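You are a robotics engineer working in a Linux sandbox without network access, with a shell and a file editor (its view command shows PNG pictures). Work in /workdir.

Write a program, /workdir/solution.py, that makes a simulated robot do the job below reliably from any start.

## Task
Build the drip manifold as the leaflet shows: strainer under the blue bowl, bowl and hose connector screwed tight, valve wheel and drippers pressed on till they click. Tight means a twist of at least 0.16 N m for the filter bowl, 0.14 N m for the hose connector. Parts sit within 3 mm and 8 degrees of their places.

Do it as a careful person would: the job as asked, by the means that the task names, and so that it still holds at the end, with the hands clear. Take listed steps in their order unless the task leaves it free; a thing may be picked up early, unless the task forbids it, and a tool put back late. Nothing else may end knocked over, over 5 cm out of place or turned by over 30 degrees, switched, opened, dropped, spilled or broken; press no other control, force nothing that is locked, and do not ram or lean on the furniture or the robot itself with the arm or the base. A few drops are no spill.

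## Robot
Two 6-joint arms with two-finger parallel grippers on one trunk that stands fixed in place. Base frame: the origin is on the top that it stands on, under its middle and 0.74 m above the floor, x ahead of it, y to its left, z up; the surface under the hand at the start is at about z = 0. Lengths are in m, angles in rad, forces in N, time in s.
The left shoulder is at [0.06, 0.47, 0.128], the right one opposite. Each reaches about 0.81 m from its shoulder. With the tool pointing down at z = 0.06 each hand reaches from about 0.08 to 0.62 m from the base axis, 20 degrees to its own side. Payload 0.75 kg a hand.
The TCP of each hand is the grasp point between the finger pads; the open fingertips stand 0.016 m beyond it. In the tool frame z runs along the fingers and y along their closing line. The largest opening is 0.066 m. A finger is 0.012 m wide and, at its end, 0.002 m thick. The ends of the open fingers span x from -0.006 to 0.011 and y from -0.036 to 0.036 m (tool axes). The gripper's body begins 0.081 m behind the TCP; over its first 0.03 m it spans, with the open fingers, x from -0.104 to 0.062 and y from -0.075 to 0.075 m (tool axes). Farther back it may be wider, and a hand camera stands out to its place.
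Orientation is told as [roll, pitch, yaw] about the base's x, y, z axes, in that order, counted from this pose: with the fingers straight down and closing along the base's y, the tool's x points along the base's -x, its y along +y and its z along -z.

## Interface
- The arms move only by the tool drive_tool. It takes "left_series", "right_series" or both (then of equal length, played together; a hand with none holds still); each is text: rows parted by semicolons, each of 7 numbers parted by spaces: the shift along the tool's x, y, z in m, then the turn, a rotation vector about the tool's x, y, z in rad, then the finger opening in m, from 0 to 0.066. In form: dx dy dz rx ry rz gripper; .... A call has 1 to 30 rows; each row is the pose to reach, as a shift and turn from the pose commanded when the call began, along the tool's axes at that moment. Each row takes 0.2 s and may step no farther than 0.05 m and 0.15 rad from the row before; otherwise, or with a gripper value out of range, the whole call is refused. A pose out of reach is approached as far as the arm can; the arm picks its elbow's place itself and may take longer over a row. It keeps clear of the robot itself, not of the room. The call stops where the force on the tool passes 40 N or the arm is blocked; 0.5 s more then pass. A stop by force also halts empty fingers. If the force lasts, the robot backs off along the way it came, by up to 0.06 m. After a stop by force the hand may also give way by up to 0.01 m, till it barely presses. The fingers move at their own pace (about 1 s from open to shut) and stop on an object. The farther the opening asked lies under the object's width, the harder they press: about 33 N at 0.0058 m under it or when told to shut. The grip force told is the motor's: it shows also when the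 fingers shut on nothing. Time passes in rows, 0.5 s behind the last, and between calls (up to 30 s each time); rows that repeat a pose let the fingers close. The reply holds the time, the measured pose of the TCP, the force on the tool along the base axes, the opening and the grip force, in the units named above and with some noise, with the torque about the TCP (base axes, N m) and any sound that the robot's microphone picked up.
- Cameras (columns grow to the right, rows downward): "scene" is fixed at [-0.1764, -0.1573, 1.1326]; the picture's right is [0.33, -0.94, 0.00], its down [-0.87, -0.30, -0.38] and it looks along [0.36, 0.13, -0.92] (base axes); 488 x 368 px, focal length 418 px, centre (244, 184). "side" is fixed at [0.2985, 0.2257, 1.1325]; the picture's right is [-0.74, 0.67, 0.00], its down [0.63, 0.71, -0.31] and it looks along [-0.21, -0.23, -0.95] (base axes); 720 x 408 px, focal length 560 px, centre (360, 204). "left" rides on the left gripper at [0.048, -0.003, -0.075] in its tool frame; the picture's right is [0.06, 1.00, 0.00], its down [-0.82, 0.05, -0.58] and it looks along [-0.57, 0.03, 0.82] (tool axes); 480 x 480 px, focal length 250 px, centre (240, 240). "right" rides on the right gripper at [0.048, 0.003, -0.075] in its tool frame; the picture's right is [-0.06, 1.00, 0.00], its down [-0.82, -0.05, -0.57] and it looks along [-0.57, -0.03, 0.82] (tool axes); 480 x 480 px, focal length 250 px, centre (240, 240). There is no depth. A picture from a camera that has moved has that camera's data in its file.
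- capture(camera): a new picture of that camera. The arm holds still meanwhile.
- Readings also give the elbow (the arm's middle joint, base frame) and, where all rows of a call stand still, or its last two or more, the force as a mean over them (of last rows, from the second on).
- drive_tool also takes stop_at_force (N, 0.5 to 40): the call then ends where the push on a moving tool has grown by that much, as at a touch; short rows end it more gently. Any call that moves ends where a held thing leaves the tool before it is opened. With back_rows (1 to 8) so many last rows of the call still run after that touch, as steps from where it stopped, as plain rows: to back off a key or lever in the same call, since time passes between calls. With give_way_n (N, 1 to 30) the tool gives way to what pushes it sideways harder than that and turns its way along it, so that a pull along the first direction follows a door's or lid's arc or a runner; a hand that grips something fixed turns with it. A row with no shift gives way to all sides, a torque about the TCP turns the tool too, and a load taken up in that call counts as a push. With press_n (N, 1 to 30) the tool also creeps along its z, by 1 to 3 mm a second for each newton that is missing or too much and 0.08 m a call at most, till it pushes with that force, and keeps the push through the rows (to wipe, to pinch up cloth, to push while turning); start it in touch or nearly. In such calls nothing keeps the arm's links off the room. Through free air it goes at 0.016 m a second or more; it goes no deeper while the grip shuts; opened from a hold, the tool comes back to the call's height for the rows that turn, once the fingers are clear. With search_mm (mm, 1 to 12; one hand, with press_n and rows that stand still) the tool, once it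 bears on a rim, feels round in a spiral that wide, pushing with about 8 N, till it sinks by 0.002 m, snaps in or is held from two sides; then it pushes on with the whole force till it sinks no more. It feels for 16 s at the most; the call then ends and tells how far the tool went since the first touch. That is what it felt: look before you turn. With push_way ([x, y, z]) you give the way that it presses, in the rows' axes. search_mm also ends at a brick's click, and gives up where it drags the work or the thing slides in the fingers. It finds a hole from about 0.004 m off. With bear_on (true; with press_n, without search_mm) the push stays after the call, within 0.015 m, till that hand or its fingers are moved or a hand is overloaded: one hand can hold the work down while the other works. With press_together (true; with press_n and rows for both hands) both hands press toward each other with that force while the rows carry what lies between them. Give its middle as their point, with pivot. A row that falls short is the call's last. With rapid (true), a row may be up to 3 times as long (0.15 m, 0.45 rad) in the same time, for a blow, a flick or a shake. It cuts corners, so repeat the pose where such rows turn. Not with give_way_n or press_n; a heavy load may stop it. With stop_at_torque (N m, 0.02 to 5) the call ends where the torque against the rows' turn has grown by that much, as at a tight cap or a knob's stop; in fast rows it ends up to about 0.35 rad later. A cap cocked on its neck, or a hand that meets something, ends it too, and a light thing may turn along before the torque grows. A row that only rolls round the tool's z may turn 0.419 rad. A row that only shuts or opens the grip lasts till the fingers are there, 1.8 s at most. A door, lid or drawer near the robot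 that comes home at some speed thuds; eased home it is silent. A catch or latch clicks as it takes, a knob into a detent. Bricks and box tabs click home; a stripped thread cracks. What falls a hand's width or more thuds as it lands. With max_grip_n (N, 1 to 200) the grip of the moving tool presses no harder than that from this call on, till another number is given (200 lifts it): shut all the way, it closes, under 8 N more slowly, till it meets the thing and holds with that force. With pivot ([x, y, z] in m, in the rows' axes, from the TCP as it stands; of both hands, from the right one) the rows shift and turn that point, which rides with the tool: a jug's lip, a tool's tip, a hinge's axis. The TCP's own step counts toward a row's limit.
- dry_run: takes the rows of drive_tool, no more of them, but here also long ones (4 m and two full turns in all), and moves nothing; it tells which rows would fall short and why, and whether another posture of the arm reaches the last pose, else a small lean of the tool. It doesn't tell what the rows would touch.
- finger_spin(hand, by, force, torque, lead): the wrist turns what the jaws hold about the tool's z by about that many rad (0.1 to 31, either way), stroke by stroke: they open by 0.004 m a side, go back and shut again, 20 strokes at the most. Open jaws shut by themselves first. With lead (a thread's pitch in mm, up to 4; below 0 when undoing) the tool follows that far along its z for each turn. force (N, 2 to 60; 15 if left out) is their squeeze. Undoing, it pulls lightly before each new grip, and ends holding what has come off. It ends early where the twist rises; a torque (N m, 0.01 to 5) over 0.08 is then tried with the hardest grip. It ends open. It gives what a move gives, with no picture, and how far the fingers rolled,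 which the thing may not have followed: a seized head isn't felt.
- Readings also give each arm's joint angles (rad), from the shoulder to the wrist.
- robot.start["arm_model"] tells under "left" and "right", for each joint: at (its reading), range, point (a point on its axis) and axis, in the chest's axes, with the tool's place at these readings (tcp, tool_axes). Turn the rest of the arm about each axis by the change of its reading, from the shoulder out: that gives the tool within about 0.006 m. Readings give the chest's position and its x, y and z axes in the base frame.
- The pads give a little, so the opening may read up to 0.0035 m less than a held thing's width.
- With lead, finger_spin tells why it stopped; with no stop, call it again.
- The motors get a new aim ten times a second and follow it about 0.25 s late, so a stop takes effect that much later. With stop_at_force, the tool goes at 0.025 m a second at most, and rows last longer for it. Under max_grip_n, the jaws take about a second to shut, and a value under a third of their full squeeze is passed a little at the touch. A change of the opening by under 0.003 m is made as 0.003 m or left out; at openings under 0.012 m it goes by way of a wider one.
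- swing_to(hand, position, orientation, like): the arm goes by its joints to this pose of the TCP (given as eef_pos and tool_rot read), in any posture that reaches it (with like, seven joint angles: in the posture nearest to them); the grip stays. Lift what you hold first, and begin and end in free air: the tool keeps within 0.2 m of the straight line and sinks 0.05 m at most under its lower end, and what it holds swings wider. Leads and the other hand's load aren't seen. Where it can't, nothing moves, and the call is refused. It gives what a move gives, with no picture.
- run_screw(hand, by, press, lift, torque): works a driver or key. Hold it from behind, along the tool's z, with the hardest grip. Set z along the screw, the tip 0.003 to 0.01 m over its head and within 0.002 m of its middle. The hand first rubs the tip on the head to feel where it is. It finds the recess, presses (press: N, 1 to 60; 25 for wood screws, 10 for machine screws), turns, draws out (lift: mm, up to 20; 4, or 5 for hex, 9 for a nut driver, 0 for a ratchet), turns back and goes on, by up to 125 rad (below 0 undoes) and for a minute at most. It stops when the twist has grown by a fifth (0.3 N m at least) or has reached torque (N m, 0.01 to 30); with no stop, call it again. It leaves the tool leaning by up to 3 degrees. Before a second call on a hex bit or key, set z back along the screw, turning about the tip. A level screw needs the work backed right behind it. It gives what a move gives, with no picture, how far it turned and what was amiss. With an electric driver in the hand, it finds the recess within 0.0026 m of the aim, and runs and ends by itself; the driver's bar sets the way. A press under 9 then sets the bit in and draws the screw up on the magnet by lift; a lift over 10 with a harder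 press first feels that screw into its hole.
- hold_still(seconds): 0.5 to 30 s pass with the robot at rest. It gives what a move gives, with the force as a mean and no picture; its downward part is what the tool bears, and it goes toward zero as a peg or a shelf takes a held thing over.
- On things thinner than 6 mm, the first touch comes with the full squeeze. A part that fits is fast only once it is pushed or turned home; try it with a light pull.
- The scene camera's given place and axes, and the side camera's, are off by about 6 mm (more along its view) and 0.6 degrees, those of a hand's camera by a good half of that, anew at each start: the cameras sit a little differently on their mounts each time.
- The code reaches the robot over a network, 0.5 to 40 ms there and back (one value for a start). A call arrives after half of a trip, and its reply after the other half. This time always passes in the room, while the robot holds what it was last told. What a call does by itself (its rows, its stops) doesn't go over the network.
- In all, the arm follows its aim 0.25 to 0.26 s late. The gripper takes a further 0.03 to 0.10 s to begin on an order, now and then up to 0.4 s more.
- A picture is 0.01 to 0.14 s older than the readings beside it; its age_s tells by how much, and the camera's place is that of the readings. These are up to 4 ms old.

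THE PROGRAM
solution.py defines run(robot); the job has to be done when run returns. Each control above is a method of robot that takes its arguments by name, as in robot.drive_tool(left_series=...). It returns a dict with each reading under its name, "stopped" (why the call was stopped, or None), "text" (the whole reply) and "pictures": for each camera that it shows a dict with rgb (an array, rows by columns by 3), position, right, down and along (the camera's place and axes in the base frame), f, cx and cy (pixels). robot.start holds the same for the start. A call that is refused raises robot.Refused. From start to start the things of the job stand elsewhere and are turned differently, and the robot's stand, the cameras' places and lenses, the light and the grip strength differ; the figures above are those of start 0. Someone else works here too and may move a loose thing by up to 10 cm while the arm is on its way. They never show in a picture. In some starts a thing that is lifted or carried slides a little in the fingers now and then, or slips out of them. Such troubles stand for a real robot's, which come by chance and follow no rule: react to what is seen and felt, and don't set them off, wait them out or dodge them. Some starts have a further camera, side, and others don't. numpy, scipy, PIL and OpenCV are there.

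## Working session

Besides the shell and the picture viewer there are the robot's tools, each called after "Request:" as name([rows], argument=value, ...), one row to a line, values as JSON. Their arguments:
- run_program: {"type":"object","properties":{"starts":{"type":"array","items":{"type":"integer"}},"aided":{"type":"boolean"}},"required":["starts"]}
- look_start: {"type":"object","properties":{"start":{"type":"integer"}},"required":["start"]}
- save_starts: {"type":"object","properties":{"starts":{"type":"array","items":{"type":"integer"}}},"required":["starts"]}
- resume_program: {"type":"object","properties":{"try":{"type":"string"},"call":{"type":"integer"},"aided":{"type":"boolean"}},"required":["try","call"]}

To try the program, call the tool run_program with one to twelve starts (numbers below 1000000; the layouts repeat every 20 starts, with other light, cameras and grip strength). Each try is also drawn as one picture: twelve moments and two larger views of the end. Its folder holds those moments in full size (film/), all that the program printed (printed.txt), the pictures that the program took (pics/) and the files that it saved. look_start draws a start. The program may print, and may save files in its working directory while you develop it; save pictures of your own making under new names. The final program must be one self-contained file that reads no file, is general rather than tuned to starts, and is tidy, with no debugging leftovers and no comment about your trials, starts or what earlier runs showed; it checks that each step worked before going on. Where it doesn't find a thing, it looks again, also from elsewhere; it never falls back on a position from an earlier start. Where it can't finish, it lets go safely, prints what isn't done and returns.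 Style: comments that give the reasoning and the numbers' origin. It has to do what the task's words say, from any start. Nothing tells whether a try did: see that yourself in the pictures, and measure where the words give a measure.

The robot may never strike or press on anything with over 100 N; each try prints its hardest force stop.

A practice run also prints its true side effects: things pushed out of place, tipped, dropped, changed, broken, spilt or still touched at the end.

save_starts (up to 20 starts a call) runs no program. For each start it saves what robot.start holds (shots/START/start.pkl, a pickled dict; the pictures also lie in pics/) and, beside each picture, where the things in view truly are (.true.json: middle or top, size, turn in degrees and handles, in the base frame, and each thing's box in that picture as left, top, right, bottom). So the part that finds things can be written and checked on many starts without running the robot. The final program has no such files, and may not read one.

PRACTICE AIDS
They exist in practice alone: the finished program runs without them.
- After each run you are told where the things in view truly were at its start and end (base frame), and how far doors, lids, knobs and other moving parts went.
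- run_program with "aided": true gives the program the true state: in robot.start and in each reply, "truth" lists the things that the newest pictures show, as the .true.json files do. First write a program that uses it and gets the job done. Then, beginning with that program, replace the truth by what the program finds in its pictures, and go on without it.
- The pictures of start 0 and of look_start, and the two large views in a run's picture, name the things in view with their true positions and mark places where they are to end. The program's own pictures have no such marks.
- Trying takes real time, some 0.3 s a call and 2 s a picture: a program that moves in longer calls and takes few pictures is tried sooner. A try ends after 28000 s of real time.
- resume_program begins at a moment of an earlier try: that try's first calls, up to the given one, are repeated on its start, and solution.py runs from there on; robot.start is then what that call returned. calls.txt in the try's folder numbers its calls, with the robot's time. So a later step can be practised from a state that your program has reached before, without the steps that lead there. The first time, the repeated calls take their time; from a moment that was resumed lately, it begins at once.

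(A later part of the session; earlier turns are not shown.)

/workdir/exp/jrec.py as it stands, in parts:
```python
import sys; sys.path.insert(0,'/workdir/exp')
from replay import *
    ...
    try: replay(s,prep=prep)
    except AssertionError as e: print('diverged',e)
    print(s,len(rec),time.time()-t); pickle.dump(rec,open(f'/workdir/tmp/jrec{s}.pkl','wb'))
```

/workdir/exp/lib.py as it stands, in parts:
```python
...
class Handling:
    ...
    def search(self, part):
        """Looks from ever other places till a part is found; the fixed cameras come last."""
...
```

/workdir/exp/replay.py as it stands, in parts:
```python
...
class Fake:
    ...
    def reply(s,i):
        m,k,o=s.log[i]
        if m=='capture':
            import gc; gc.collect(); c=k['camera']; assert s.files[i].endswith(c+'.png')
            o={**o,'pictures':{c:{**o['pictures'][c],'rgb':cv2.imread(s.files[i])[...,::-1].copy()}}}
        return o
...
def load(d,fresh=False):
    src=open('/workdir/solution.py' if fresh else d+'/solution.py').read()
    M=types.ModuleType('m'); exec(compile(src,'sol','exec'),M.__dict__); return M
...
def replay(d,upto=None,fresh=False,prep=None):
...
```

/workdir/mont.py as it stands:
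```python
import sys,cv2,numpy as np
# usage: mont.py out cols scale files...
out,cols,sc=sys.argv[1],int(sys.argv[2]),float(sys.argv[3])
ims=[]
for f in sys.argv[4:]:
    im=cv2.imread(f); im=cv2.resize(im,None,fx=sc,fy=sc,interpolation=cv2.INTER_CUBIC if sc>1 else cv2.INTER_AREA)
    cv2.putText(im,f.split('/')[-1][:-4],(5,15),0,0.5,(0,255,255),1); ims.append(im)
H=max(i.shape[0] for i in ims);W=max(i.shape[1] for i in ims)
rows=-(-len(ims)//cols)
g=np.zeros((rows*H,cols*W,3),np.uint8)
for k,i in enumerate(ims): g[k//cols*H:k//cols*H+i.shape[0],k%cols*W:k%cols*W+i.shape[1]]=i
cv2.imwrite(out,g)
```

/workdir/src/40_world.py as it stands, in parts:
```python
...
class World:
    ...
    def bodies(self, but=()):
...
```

```bash
cd /workdir && for s in 102 103 104 105 106 107 108 109 111 112; do echo "-- $s"; grep " find " runs/015_start$s/log.txt | head -8 | sed 's/axis.*up/up/' | tr '\n' ';' | sed 's/  */ /g; s/ find//g; s/foot//g' ; echo; done; python3 - <<'EOF'
import cv2,glob,numpy as np
ims=[]
for s in (102,103,104,105,106,107,108,109,111,112):
    fs=[f for f in sorted(glob.glob(f'runs/015_start{s}/pics/*.png')) if ('left' in f or 'right' in f) and '000_' not in f]
    im=cv2.imread(fs[1])[60:480,100:380]; im=cv2.resize(im,None,fx=1.4,fy=1.4); cv2.putText(im,str(s),(5,20),0,0.7,(0,255,255),2); ims.append(im)
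cv2.imwrite('view/a.png',np.vstack([np.hstack(ims[:5]),np.hstack(ims[5:])]))
EOF
```

```text
-- 102
 11 yellow  [101.9 239. 9. ] up 1.00; 11 blue  [100.3 313.4 9. ] up 1.00; 11 orange  [103.9 164.3 9. ] up 1.00; 11 white None; 11 red  [ 18.9 326.5 9. ] up 1.00; 11 green None; 11 green None; 11 red  [ 20.1 277. 9. ] up 1.00;
-- 103
 11 yellow  [141.6 243.7 9. ] up 1.00; 11 blue  [132.7 317.5 9. ] up 1.00; 11 orange  [151.1 169.2 9. ] up 1.00; 11 white  [127.5 190.9 24.1] up 0.04; 11 red  [ 56.1 273. 9. ] up 1.00; 11 green None; 11 green None; 11 red  [ 50.1 322.6 9. ] up 1.00;
-- 104
 11 yellow  [180.9 248. 9. ] up 1.00; 11 blue  [183.8 322.3 9. ] up 1.00; 11 orange  [179.1 173.1 9. ] up 1.00; 11 white  [158.4 197. 24.6] up -0.01; 11 red  [102.8 340. 9. ] up 1.00; 11 green  [ 99.6 240.6 9. ] up 1.00; 11 green None; 11 red  [101.3 290.2 9. ] up 1.00;
-- 105
 11 yellow  [ 99.4 238.8 9. ] up 1.00; 11 blue  [ 94.3 312.1 9. ] up 1.00; 11 orange  [105.1 163.6 9. ] up 1.00; 11 white None; 11 red  [ 12.6 321.4 9. ] up 1.00; 11 green None; 11 green None; 11 red  [ 16.1 272.2 9. ] up 1.00;
-- 106
 10 yellow  [ 99.4 248.1 9. ] up 1.00; 10 blue  [ 92.2 322.9 9. ] up 1.00; 10 orange  [107.3 174.2 9. ] up 1.00; 10 white  [ 67.2 194.3 24.3] up 0.02; 10 red  [ 9.4 329.5 9. ] up 1.00; 10 green  [ 19.5 230.5 9. ] up 1.00; 10 green None; 10 red  [ 14.5 279.9 9. ] up 1.00;
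-- 107
 11 yellow  [152. 248.1 9. ] up 1.00; 11 blue  [154.1 323.1 9. ] up 1.00; 11 orange  [150.3 173.7 9. ] up 1.00; 11 white  [ 51.7 345.9 23.9] up 0.07; 11 red  [ 72.1 290.8 9. ] up 1.00; 11 green  [ 70.7 241.3 9. ] up 1.00; 11 green None; 11 red  [ 73.5 340.4 9. ] up 1.00;
-- 108
 11 yellow  [103.5 223.5 9. ] up 1.00; 11 blue  [ 98.2 298.2 9. ] up 1.00; 11 orange  [110.2 149. 9. ] up 1.00; 11 white  [29.5 97.2 9. ] up 1.00; 11 red  [ 16.7 307. 9. ] up 1.00; 11 green None; 11 green None; 11 red  [ 20.6 257.9 9. ] up 1.00;
-- 109
 11 yellow  [128.6 207.1 9. ] up 1.00; 11 blue  [130.9 281.1 9. ] up 1.00; 11 orange  [126.3 131.8 9. ] up 1.00; 11 white  [ 10.6 306.2 25.1] up -0.07; 11 red  [ 50.3 298.8 9. ] up 1.00; 11 green None; 11 green None; 11 red  [ 48.5 248.9 9. ] up 1.00;
-- 111
 11 yellow  [196. 233.3 9. ] up 1.00; 11 blue  [199.9 307.4 9. ] up 1.00; 11 orange  [191.9 158.4 9. ] up 1.00; 11 white  [103.3 114.4 24.2] up 0.03; 11 red  [116.7 277.3 9. ] up 1.00; 11 green  [113.9 227.5 9. ] up 1.00; 11 green None; 11 red  [119.2 326.8 9. ] up 1.00;
-- 112
 25 yellow  [ 92.6 -220.6 9. ] up 1.00; 25 blue  [ 93.7 -294.7 9. ] up 1.00; 25 orange  [ 90.9 -145.5 9. ] up 1.00; 25 white  [173.8 -97.7 9. ] up 1.00; 25 red  [ 174.2 -258.6 9. ] up 1.00; 25 green  [ 172.7 -159.1 9. ] up 1.00; 25 green  [ 173.5 -209.2 9. ] up 1.00; 25 red  [ 175.2 -308.3 9. ] up 1.00;
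```

View /workdir/view/a.png

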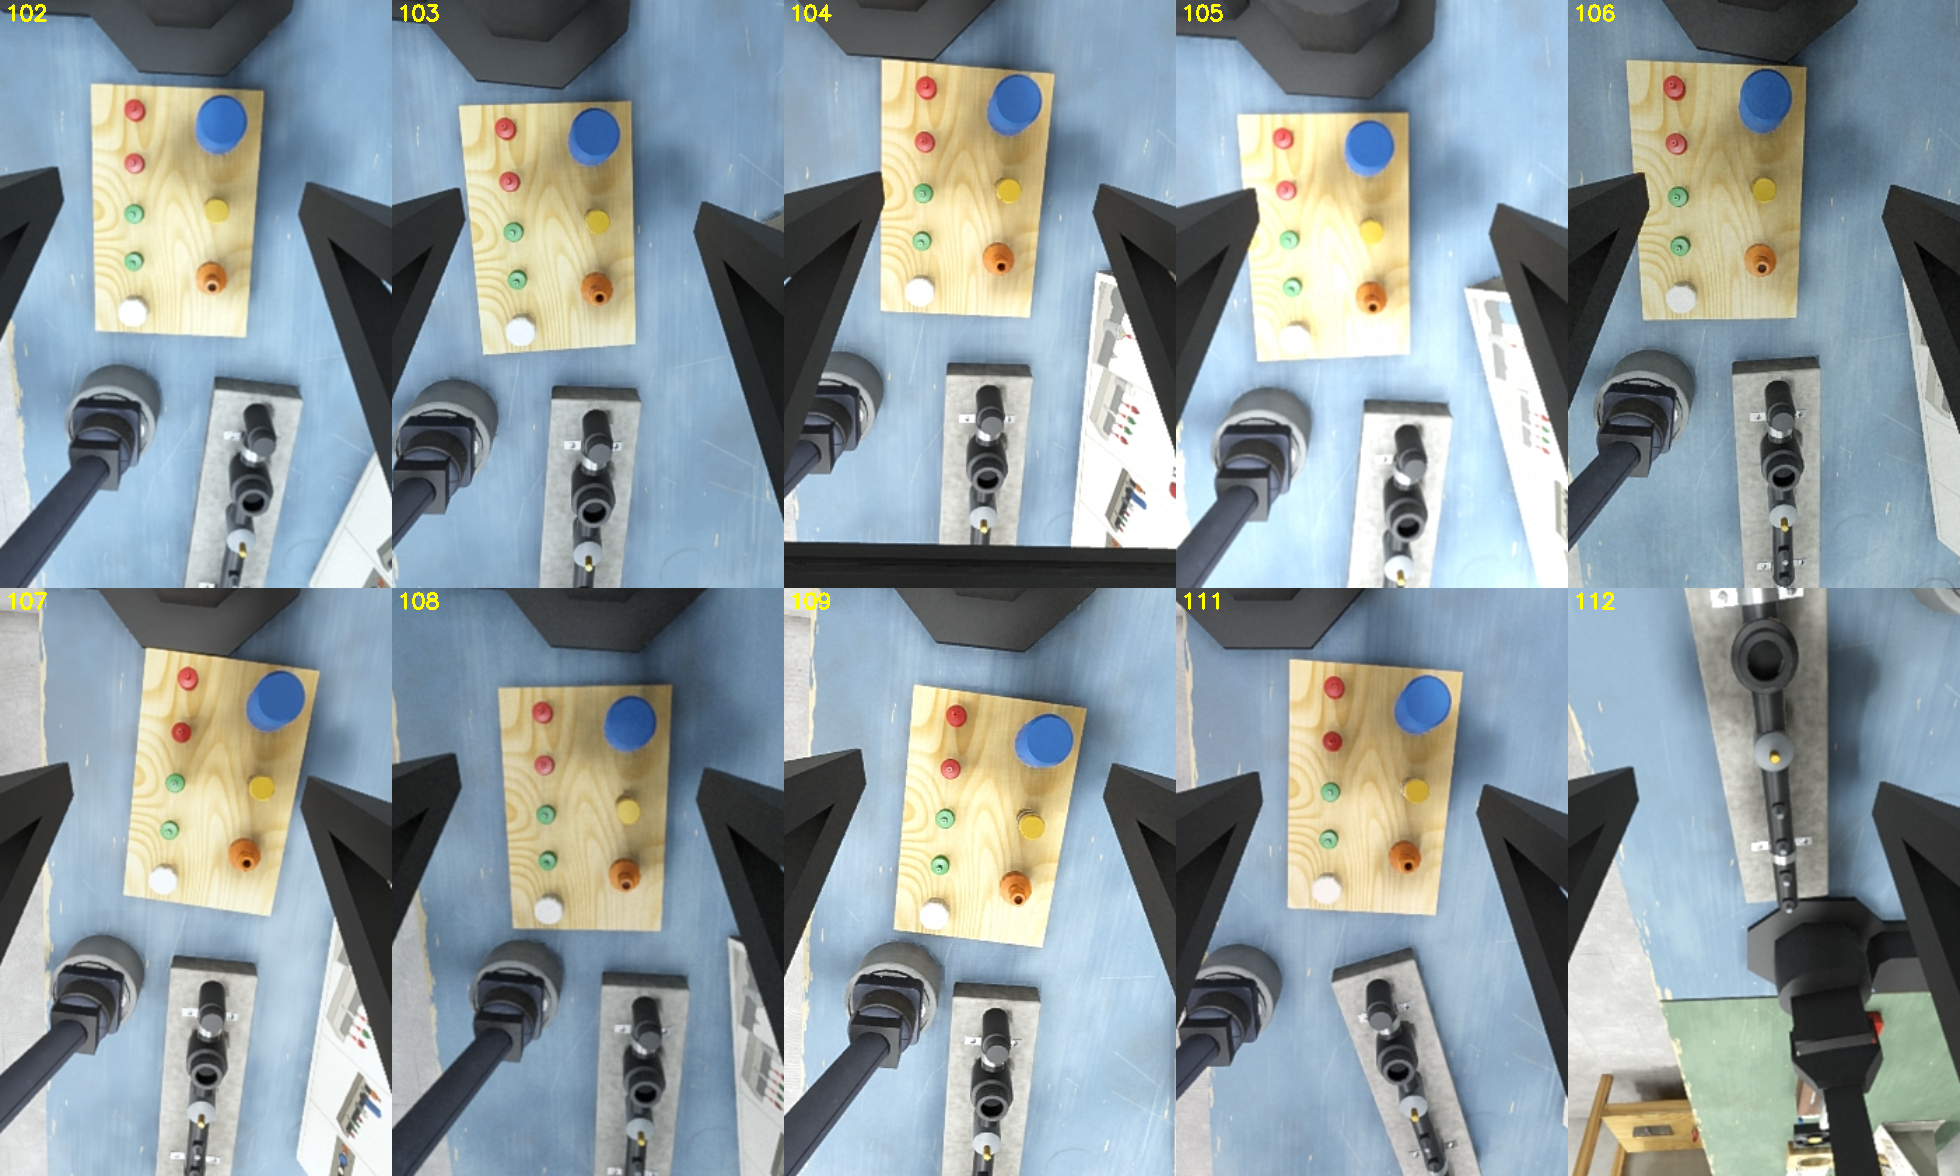

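```bash
cd /workdir && cat > exp/mkset.py <<'EOF'
# stores, for each look of a run, the picture's file, its pose and the world as known, plus the truth
import sys; sys.path.insert(0,'/workdir/exp')
from replay import *
import numpy as np, time, shutil
os.makedirs('/workdir/data',exist_ok=True)
for s in sys.argv[1:]:
    rec=[]
    def prep(M,r):
        old=M.World.look
        def look(w,a):
            v=old(w,a); w.bodies(); o=r.log[r.i][2]
            f=f'/workdir/data/{s}_{r.i:04d}.png'; shutil.copy(r.files[r.i],f)
            rec.append(dict(run=s,i=r.i,file=f,pic=o['pictures'][a.side],pose=v.pose,located=v.located,tool=a.pose,width=a.width,side=a.side,mount=a.mount,
               large=[b.pose for b in (w.manifold,w.board,w.leaflet)],parts=[(p.state,p.pose,p.in_hand,p.gripped,a.held is p) for p in w.parts],truth=o.get('truth')))
            return v
        M.World.look=look
    try: replay(s,prep=prep)
    except AssertionError as e: print('diverged',e)
    print(s,len(rec)); pickle.dump(rec,open(f'/workdir/data/{s}.pkl','wb'))
EOF
export OMP_NUM_THREADS=1 OPENBLAS_NUM_THREADS=1; (timeout 550 python3 exp/mkset.py 103 105 106 102 107 & timeout 550 python3 exp/mkset.py 108 109 111 112 104; wait); du -sh data; df -h /workdir | tail -1; python3 -c "
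import pickle; r=pickle.load(open('data/103.pkl','rb')); print(r[1]['truth'][:3])"
```

```text
108 107
109 110
111 113
112 101
setback strainer: it is not where it was
104 48
103 118
105 107
106 108
setback strainer: it is not where it was
102 44
setback strainer: it is not where it was
107 89
291M	data
/dev/vda        252G  2.9G   79G   4% /
[{'name': 'drip manifold', 'centre': [0.159, -0.134, 0.04], 'size': [0.36, 0.1, 0.08], 'yaw': -90.0, 'tilt': 0, 'foot_top_z': [0.0, 0.08]}, {'name': 'strainer', 'centre': [0.142, 0.243, 0.037], 'size': [0.022, 0.022, 0.056], 'yaw': 97.0, 'tilt': 0, 'foot_top_z': [0.009, 0.065]}, {'name': 'filter bowl', 'centre': [0.133, 0.317, 0.041], 'size': [0.046, 0.046, 0.064], 'yaw': 97.0, 'tilt': 0, 'foot_top_z': [0.009, 0.073]}]
```

```bash
cd /workdir && grep -v " find " runs/015_start106/log.txt | awk '$1>=566 && $1<=625' | sed 's/ \[(\[.*$//' | cut -c1-150; python3 - <<'EOF'
import pickle
L=pickle.load(open('runs/015_start106/log.pkl','rb'))
for i in range(576,586):
    print(i,L[i][0],[(t['centre'],t['tilt']) for t in L[i][2].get('truth') or [] if t['name']=='green dripper'])
EOF
```

```text
 568   jaws 0 -> 18.2 32.7
 568   gripped foot [-0.8  0.  21.4] axis [36.7  0. ]
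 569 == green dripper held
 573   go l [253.4  15.3  49.9] yaw -255 lean 40
 574  look l loc=0 [(12, 0.44), (0, 0.0)] bias [0. 0. 0.] man [ 162.9 -124.7] -80.7 t=885
 574   held green ok=1 14 0.47 foot [-0.7  0.  21.4] axis [36.7 -0. ] | seat foot [-222.5  113.4  -31.2] axis [-0.4 -0.3]
 576   push 3 foot [255.4   3.8   5.8] axis [-0.3  0.7] F [-3.4  3.6 16.6] tw 0.03 roll 1.840 lag -82 w 18.2
 577   jaws 34 -> 32.7 0.0
 579  look l loc=0 [(19, 0.39), (0, 0.0)] bias [0. 0. 0.] man [ 162.9 -124.7] -80.7 t=890
 579   resting green ok=1 27 0.50 foot [256.4   2.3   0. ] axis [0. 0.] 
 579 == green dripper loose
 582   go l [280.9 360.3 301. ] yaw -33 lean -0
 583   go r [257.7   2.3  69. ] yaw 60 lean 0
 584  look r loc=0 [(11, 0.27), (3, 0.33)] bias [0. 0. 0.] man [ 162.9 -124.7] -80.7 t=905
 584   resting green ok=0 0 0.00 foot [256.4   2.3   0. ] axis [0. 0.] 
 584   ** SETBACK it is not where it was
 585 == green dripper loose
 586   go r [ 279.7 -359.3  303.9] yaw 35 lean -1
 588   go l [273.2 -65.8  76.9] yaw -75 lean -46
 589  look l loc=1 [(30, 0.73), (0, 0.0)] bias [-0.  -0.   0.1] man [ 163.  -124.7] -80.7 t=917
 589   resting green ok=1 81 0.96 foot [275.4 -80.1   9.9] axis [-13.2  55.7] 
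 591  look l loc=0 [(0, 0.0), (0, 0.0)] bias [0. 0. 0.] man [ 163.  -124.7] -80.7 t=918
 591   resting green ok=1 53 0.83 foot [275.5 -79.2   9.7] axis [-14.3  55.5] 
 598   hover 0.61
 601   jaws 0 -> 18.2 33.2
 601   gripped foot [-2.5  0.  20. ] axis [39.5  0. ]
 602 == green dripper held
 606   go l [267.7  18.   50.6] yaw -255 lean 44
 607  look l loc=0 [(0, 0.0), (0, 0.0)] bias [0. 0. 0.] man [ 163.  -124.7] -80.7 t=946
 607   held green ok=1 32 1.00 foot [-2.3 -0.2 21.2] axis [38.  0.] | seat foot [-223.1  127.9  -30.2] axis [-2.3 -0.7]
 609   push 3 foot [270.2   5.3   2. ] axis [0.1 0.3] F [0.2 2.4 7.6] tw 0.01 roll 1.555 lag -18 w 18.2
 610   jaws 34 -> 33.4 0.0
 612  look l loc=0 [(9, 0.56), (0, 0.0)] bias [0. 0. 0.] man [ 163.  -124.7] -80.7 t=951
 612   resting green ok=1 54 1.00 foot [270.7   4.6   0. ] axis [0. 0.] 
 612 == green dripper loose
 615   go l [278.9 359.5 300.2] yaw -34 lean -0
 616   go r [272.7   3.6  68.1] yaw 60 lean 0
 617  look r loc=0 [(3, 0.18), (0, 0.0)] bias [0. 0. 0.] man [ 163.  -124.7] -80.7 t=966
 617   resting green ok=1 69 1.00 foot [271.8   5.6   0.1] axis [0. 0.] 
 619  look r loc=0 [(0, 0.0), (0, 0.0)] bias [0. 0. 0.] man [ 163.  -124.7] -80.7 t=967
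 619   resting green ok=1 70 0.95 foot [271.9   5.7   0.1] axis [0. 0.] 
 623   hover 0.28
576 drive_tool [([0.182, -0.196, 0.077], 0), ([0.261, 0.008, 0.01], 90)]
577 drive_tool [([0.182, -0.196, 0.077], 0), ([0.261, 0.008, 0.01], 90)]
578 drive_tool [([0.182, -0.196, 0.077], 0), ([0.261, 0.008, 0.01], 90)]
579 capture [([0.182, -0.196, 0.077], 0), ([0.261, 0.008, 0.01], 90)]
580 drive_tool [([0.182, -0.196, 0.077], 0), ([0.261, 0.008, 0.01], 90)]
581 drive_tool [([0.182, -0.196, 0.077], 0), ([0.261, 0.008, 0.01], 90)]
582 drive_tool [([0.182, -0.196, 0.077], 0), ([0.261, 0.008, 0.01], 90)]
583 drive_tool [([0.182, -0.196, 0.077], 0), ([0.279, -0.068, 0.01], 90)]
584 capture [([0.182, -0.196, 0.077], 0), ([0.279, -0.068, 0.01], 90)]
585 drive_tool [([0.182, -0.196, 0.077], 0), ([0.279, -0.068, 0.01], 90)]
```

```bash
cd /workdir && cat runs/015_start106/log.txt | awk '$1>=500 && $1<=569' | grep -v "find.*None" | sed 's/ \[(\[.*$//' | cut -c1-150; python3 - <<'EOF'
import pickle
L=pickle.load(open('runs/015_start106/log.pkl','rb'))
last=None
for i in range(500,577):
    x=[(t['centre'],t['tilt']) for t in L[i][2].get('truth') or [] if t['name']=='green dripper' and t['centre'][1]>-0.1]
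    if x!=last: print(i,L[i][0],x)
    last=x
EOF
python3 mont.py view/a.png 3 0.6 runs/015_start106/d0574.jpg runs/015_start106/d0579.jpg runs/015_start112/d0099.jpg
```

```text
 501   go l [277.4 359.9 303.9] yaw -34 lean -1
 502   go r [240.8  34.4  65.8] yaw 75 lean 1
 503  look r loc=1 [(34, 0.49), (10, 1.0)] bias [ 0.1 -0.1 -0.1] man [ 163.8 -124.3] -80.8 t=796
 503   resting red ok=1 75 1.00 foot [240.4  35.5   0. ] axis [0. 0.] 
 505  look r loc=0 [(6, 0.6), (0, 0.0)] bias [0. 0. 0.] man [ 163.8 -124.3] -80.8 t=798
 505   resting red ok=1 66 0.89 foot [240.5  35.8   0. ] axis [0. 0.] 
 510   hover 0.70
 514   jaws 0 -> 19.0 32.7
 514   gripped foot [ 3.4  0.  20.1] axis [-0.7 -0. ]
 515 == red dripper held
 517   go r [ 170.  -150.5  170.3] yaw 69 lean -1
 518  look r loc=1 [(282, 0.99), (0, 0.0)] bias [ 0.3 -0.  -0.1] man [ 163.6 -124.3] -80.8 t=812
 518   held red ok=1 35 0.97 foot [ 4.6 -0.  18.6] axis [-1.2  0.1] | seat foot [-1.5  0.3 87.5] axis [ 0.  -0.1]
 520  look r loc=1 [(198, 0.95), (0, 0.0)] bias [0.3 0.1 0. ] man [ 163.5 -124.4] -80.8 t=814
 520   held red ok=1 33 0.87 foot [ 4.6  0.  18.6] axis [-1.1  0.1] | seat foot [ 0.9  0.8 21.7] axis [ 0.3 -0.3]
 521   hover 0.35
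 522  look r loc=1 [(183, 0.97), (0, 0.0)] bias [ 0.2 -0.1  0.1] man [ 163.3 -124.4] -80.8 t=816
 522   held red ok=1 36 1.00 foot [ 4.6 -0.  18.6] axis [-1.1  0.1] | seat foot [-0.9  0.2 12.3] axis [ 0.9 -0.1]
 523   push 0 foot [-0.1 -0.1  8.6] axis [0.4 0.2] F [-1.8 -3.7 12.2] tw -0.05 roll 0.035 lag -2 w 18.2
 523 == red dripper started
 524   push 3 foot [0.5 0.1 8.1] axis [ 0.1 -0. ] F [-1.5 -2.8  8. ] tw 0.00 roll 0.051 lag -4 w 18.2
 525   push 6 foot [0.5 0.1 8.1] axis [ 0.1 -0. ] F [-3.  -4.1 13. ] tw -0.03 roll 0.051 lag -7 w 18.2
 526   push 9 foot [ 0.5 -0.   8.1] axis [ 0.1 -0. ] F [-1.5 -2.3 15.6] tw 0.03 roll 0.047 lag -3 w 18.2
 527   push 0 foot [ 0.5 -0.   8.1] axis [ 0.1 -0. ] F [-2.  -5.   5.7] tw 0.02 roll 0.045 lag 3 w 18.2
 528  look r loc=1 [(178, 0.95), (0, 0.0)] bias [0.2 0.2 0.1] man [ 163.3 -124.4] -80.8 t=821
 528   held red ok=1 35 1.00 foot [ 6.   0.1 16.8] axis [-1.8  0.1] | seat foot [ 1.3 -0.7  9.8] axis [-0.5  0.4]
 528   ** SETBACK it has missed its seat
 529   jaws 0 -> 18.2 32.9
 530 == red dripper held
 531   go r [ 170.5 -151.8  164.3] yaw 69 lean -2
 532  look r loc=1 [(271, 0.97), (0, 0.0)] bias [ 0.1  0.1 -0.1] man [ 163.3 -124.4] -80.8 t=824
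 532   held red ok=1 34 0.97 foot [ 4.9 -0.  18.4] axis [-1.8  0.1] | seat foot [-0.1  0.4 81.6] axis [-0.1 -0. ]
 534  look r loc=1 [(199, 0.98), (0, 0.0)] bias [-0.   0.   0.1] man [ 163.3 -124.4] -80.8 t=826
 534   held red ok=1 32 0.86 foot [ 4.9  0.1 18.3] axis [-1.8  0.1] | seat foot [-1.8  1.2 21.9] axis [ 0.6 -0.4]
 541   hover 0.10
 542  look r loc=1 [(180, 0.96), (0, 0.0)] bias [0.  0.  0.1] man [ 163.2 -124.5] -80.8 t=833
 542   held red ok=1 33 1.00 foot [ 4.9  0.  18.4] axis [-1.8  0.1] | seat foot [-0.6  0.4 12. ] axis [ 0.7 -0.2]
 543   push 0 foot [-0.   0.1  8.7] axis [0.1 0.2] F [-1.5 -5.9  5.3] tw 0.03 roll 0.040 lag -1 w 18.2
 543 == red dripper started
 544   push 3 foot [-0.   0.1  8.7] axis [0.1 0.2] F [-0.6 -1.3  6.4] tw -0.00 roll 0.040 lag 2 w 18.2
 545   push 6 foot [-0.1 -0.1  8.7] axis [0.1 0.2] F [ 1.   1.6 11.5] tw -0.00 roll 0.042 lag 0 w 18.2
 546   push 9 foot [ 0.2 -0.2  8.4] axis [0.1 0.2] F [ 0.1 -0.5 13.3] tw 0.02 roll 0.042 lag -0 w 18.2
 547   push 12 foot [ 0.5 -0.5  7.8] axis [0.  0.2] F [ 0.4 -0.1 14.2] tw 0.01 roll 0.045 lag -3 w 18.2
 548   push 15 foot [ 1.5 -1.2  1.6] axis [-0.4  0.4] F [2.1 4.5 4.8] tw -0.06 roll 0.047 lag -5 w 18.2
 549    !! heard: snap
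 549   push 15 foot [ 1.2 -0.9  0.5] axis [-0.2  0.4] F [ 0.6  0.9 17.4] tw -0.05 roll 0.045 lag -6 w 18.2
 550   push 0 foot [ 1.2 -0.8  0.5] axis [-0.2  0.3] F [-0.5  0.4 11.4] tw 0.01 roll 0.044 lag -5 w 18.2
 551   jaws 34 -> 33.4 0.0
 552 == red dripper started
 553   go r [ 168.2 -156.5  136.3] yaw 75 lean -0
 554  look r loc=1 [(268, 0.96), (0, 0.0)] bias [ 0.  0. -0.] man [ 162.9 -124.7] -80.7 t=844
 554   seated red ok=1 62 0.93 foot [ 0.1 -0.1 -0.6] axis [ 0.1 -0.3]
 554 == green dripper loose
 555   go r [ 280.4 -360.8  298.6] yaw 34 lean 0
 557   go l [ 28.1 185.   84.2] yaw -157 lean -45
 558  look l loc=1 [(0, 0.0), (68, 1.0)] bias [-0.1 -0.1  0.3] man [ 162.9 -124.8] -80.7 t=856
 558   resting green ok=1 42 0.54 foot [ 11.  176.4  18. ] axis [52.2 23. ] 
 560  look l loc=1 [(0, 0.0), (33, 0.97)] bias [-0.1 -0.1  0.3] man [ 162.9 -124.7] -80.7 t=858
 560   resting green ok=1 33 0.50 foot [ 15.4 178.4  18. ] axis [53.4 20.4] 
 565   hover 0.37
 568   jaws 0 -> 18.2 32.7
 568   gripped foot [-0.8  0.  21.4] axis [36.7  0. ]
 569 == green dripper held
500 drive_tool [([0.021, 0.178, 0.022], 0)]
568 drive_tool [([0.021, 0.179, 0.022], 0)]
569 drive_tool [([0.02, 0.181, 0.048], 1)]
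570 drive_tool [([0.021, 0.18, 0.09], 1)]
571 drive_tool [([0.151, 0.091, 0.061], 56)]
572 drive_tool [([0.259, 0.01, 0.087], 86)]
573 drive_tool [([0.263, 0.007, 0.036], 86)]
575 drive_tool [([0.26, 0.009, 0.01], 90)]
576 drive_tool [([0.261, 0.008, 0.01], 90)]
```

View /workdir/view/a.png

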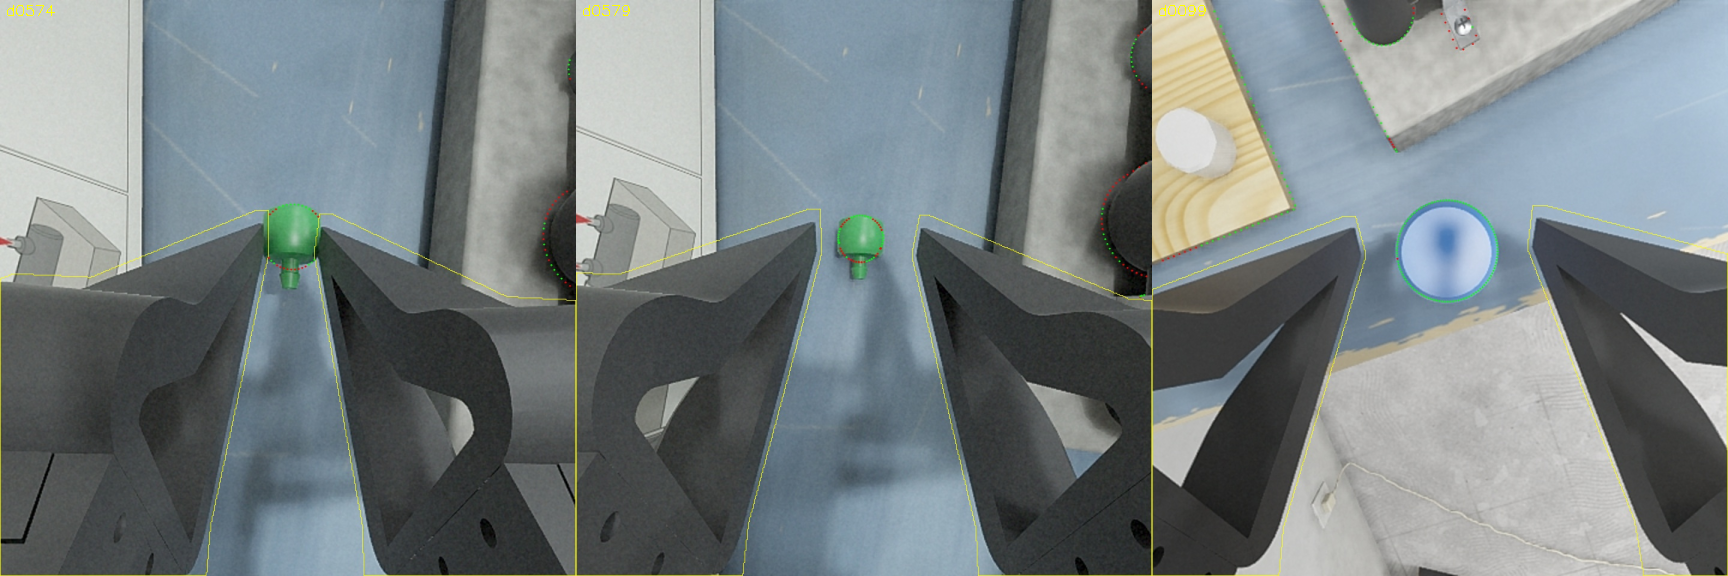

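```bash
cd /workdir && cat > exp/snaps.py <<'EOF'
import re,glob,sys,numpy as np
def v(s): return np.array([float(x) for x in s.split()])
np.set_printoptions(suppress=True,linewidth=200,formatter={'float':lambda x:f'{x:5.1f}'})
for f in sorted(glob.glob(f'runs/{sys.argv[1]}*/log.txt')):
    for l in open(f):
        if ' go ' in l: yaw=float(re.search(r'yaw (\S+)',l).group(1))
        if ' look ' in l: my=float(re.search(r'man \[.*?\] (\S+)',l).group(1)); loc=l.split('loc=')[1][0]
        if 'gripped' in l: g=v(re.search(r'foot \[(.*?)\]',l).group(1)); gl=loc
        if '  held ' in l: h=v(re.search(r'foot \[(.*?)\]',l).group(1)); col=l.split()[2]; sh=l.split()[5]; n=0; worst=0
        if ' push ' in l and 'foot' in l:
            n+=1; e=v(re.search(r'foot \[(.*?)\]',l).group(1)); F=v(re.search(r'F \[(.*?)\]',l).group(1))
            if e[2]>4.5: worst=max(worst,F[2])
            if 'snap' in last:
                a=np.radians(yaw+180-my); ex=e[0]*np.cos(a)+e[1]*np.sin(a); ey=e[0]*np.sin(a)-e[1]*np.cos(a)
                true=h+np.array([-ex,-ey,e[2]])
                print(f[-11:-8],f'{col:6s}',gl,'gripped',g[[0,2]],'held',h,sh,'err gripped',(g-true),'err held',(h-true),'n',n,'Ftop',worst,'F',F[2])
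        last=l
EOF
python3 exp/snaps.py 015 | sort -k2,2 -s
```

```text
103 green  0 gripped [ -0.8  18.1] held [  0.3  -0.1  17.1] 0.75 err gripped [  0.0   0.4   0.7] err held [  1.1   0.3  -0.3] n 9 Ftop 11.9 F 18.8
103 green  0 gripped [  2.5  20.7] held [  2.5  -0.1  21.6] 0.69 err gripped [  0.2   0.1   0.2] err held [  0.2  -0.0   1.1] n 10 Ftop 7.2 F 18.2
105 green  1 gripped [  2.2  19.7] held [  2.7  -0.1  19.9] 0.88 err gripped [ -0.5  -0.2   0.7] err held [  0.0  -0.3   0.9] n 9 Ftop 3.7 F 14.1
105 green  1 gripped [  0.6  20.6] held [  0.6  -0.2  20.7] 0.71 err gripped [ -0.2  -0.1   0.7] err held [ -0.2  -0.3   0.8] n 9 Ftop 6.2 F 15.7
106 green  0 gripped [ -0.3  21.0] held [  0.0  -0.1  20.6] 0.80 err gripped [ -0.6   0.0   1.4] err held [ -0.3  -0.1   1.0] n 8 Ftop 5.1 F 16.0
108 green  1 gripped [  2.1  21.3] held [  3.4   0.1  19.4] 0.98 err gripped [  0.4  -0.0   1.2] err held [  1.7   0.1  -0.7] n 8 Ftop 11.3 F 17.7
109 green  0 gripped [  1.1  20.1] held [  1.1  -0.1  20.7] 0.84 err gripped [  0.2  -0.0   0.8] err held [  0.2  -0.1   1.4] n 12 Ftop 4.6 F 14.9
111 green  0 gripped [  0.2  19.6] held [  0.2   0.1  19.7] 0.80 err gripped [ -0.5  -0.2   0.5] err held [ -0.5  -0.1   0.6] n 6 Ftop 13.6 F 15.2
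111 green  1 gripped [  1.7  20.1] held [  3.2   0.0  18.5] 0.80 err gripped [  0.1  -0.4  -0.1] err held [  1.6  -0.4  -1.7] n 9 Ftop 14.5 F 21.7
112 green  0 gripped [ -0.8  20.0] held [ -0.8   0.1  20.0] 0.75 err gripped [  0.4   0.0   0.1] err held [  0.4   0.1   0.1] n 7 Ftop 3.5 F 16.6
112 green  0 gripped [  0.0  20.0] held [  0.3   0.2  20.1] 0.69 err gripped [ -0.1  -0.2   0.4] err held [  0.2  -0.0   0.5] n 11 Ftop 8.3 F 16.6
103 red    0 gripped [ -0.1  19.7] held [  0.7  -0.0  19.7] 0.83 err gripped [ -0.0   0.2   0.7] err held [  0.8   0.2   0.7] n 12 Ftop 2.4 F 14.0
103 red    0 gripped [  2.2  19.0] held [  2.2  -0.1  19.3] 0.93 err gripped [ -0.2   0.5   0.5] err held [ -0.2   0.4   0.8] n 9 Ftop 2.1 F 18.7
105 red    1 gripped [  1.4  19.4] held [  1.5  -0.0  19.5] 0.75 err gripped [ -0.8  -0.0   1.1] err held [ -0.7  -0.0   1.2] n 9 Ftop 6.9 F 16.9
106 red    0 gripped [  0.2  19.7] held [  1.7   0.1  17.7] 0.87 err gripped [ -0.6   0.1   1.6] err held [  0.9   0.2  -0.4] n 8 Ftop 11.7 F 16.0
106 red    0 gripped [  3.4  20.1] held [  4.9   0.0  18.4] 1.00 err gripped [ -0.0   0.2   1.2] err held [  1.5   0.2  -0.5] n 7 Ftop 14.2 F 17.4
108 red    1 gripped [  2.8  21.4] held [  2.8  -0.0  21.5] 0.83 err gripped [ -0.3   0.2   0.5] err held [ -0.3   0.2   0.6] n 10 Ftop 0 F 15.5
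108 red    1 gripped [  2.6  20.0] held [  2.7  -0.1  20.2] 0.79 err gripped [ -0.3  -0.3   1.1] err held [ -0.2  -0.4   1.3] n 7 Ftop 10.4 F 17.6
109 red    0 gripped [ -0.3  19.7] held [ -0.3  -0.1  20.1] 0.79 err gripped [  0.1   0.3   0.6] err held [  0.1   0.2   1.0] n 10 Ftop 8.7 F 13.8
109 red    0 gripped [  3.8  22.4] held [  3.2  -0.2  22.6] 0.74 err gripped [  0.8   0.1   1.0] err held [  0.2  -0.1   1.2] n 8 Ftop 2.8 F 15.9
111 red    0 gripped [  0.3  18.2] held [  0.3   0.1  18.2] 0.77 err gripped [  0.4  -0.4   0.0] err held [  0.4  -0.3   0.0] n 11 Ftop 4.4 F 17.1
112 red    0 gripped [ -0.2  20.2] held [ -0.2   0.0  19.5] 0.79 err gripped [  0.8   0.0   0.2] err held [  0.8   0.0  -0.5] n 7 Ftop 3.1 F 17.6
112 red    0 gripped [ -0.6  21.0] held [ -0.0   0.1  20.8] 0.76 err gripped [  0.5  -0.2   0.1] err held [  1.1  -0.1  -0.1] n 12 Ftop 15.9 F 16.9
105 white  1 gripped [  3.5  20.1] held [  3.4   0.1  19.8] 0.82 err gripped [ -0.4   0.0   0.6] err held [ -0.5   0.1   0.3] n 17 Ftop 3.1 F 21.2
106 white  1 gripped [  2.6  19.4] held [  2.6   0.0  19.6] 0.91 err gripped [ -0.0   0.6   0.4] err held [ -0.0   0.6   0.6] n 10 Ftop 1.4 F 24.6
108 white  1 gripped [  2.3  18.8] held [  2.2   0.1  18.7] 0.99 err gripped [  0.0  -0.1   0.4] err held [ -0.1   0.0   0.3] n 7 Ftop 1.3 F 17.8
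109 white  1 gripped [  2.3  18.9] held [  2.2  -0.0  18.4] 0.82 err gripped [  0.1   0.1   1.0] err held [  0.0   0.1   0.5] n 9 Ftop 6.2 F 17.7
111 white  1 gripped [  3.9  21.9] held [  4.2   0.1  21.7] 0.83 err gripped [ -0.0  -0.4   0.3] err held [  0.3  -0.3   0.1] n 10 Ftop 7.0 F 19.5
112 white  1 gripped [  2.9  20.7] held [  2.8  -0.0  20.6] 0.94 err gripped [  0.2  -0.3   0.4] err held [  0.1  -0.3   0.3] n 12 Ftop 13.9 F 17.9
```

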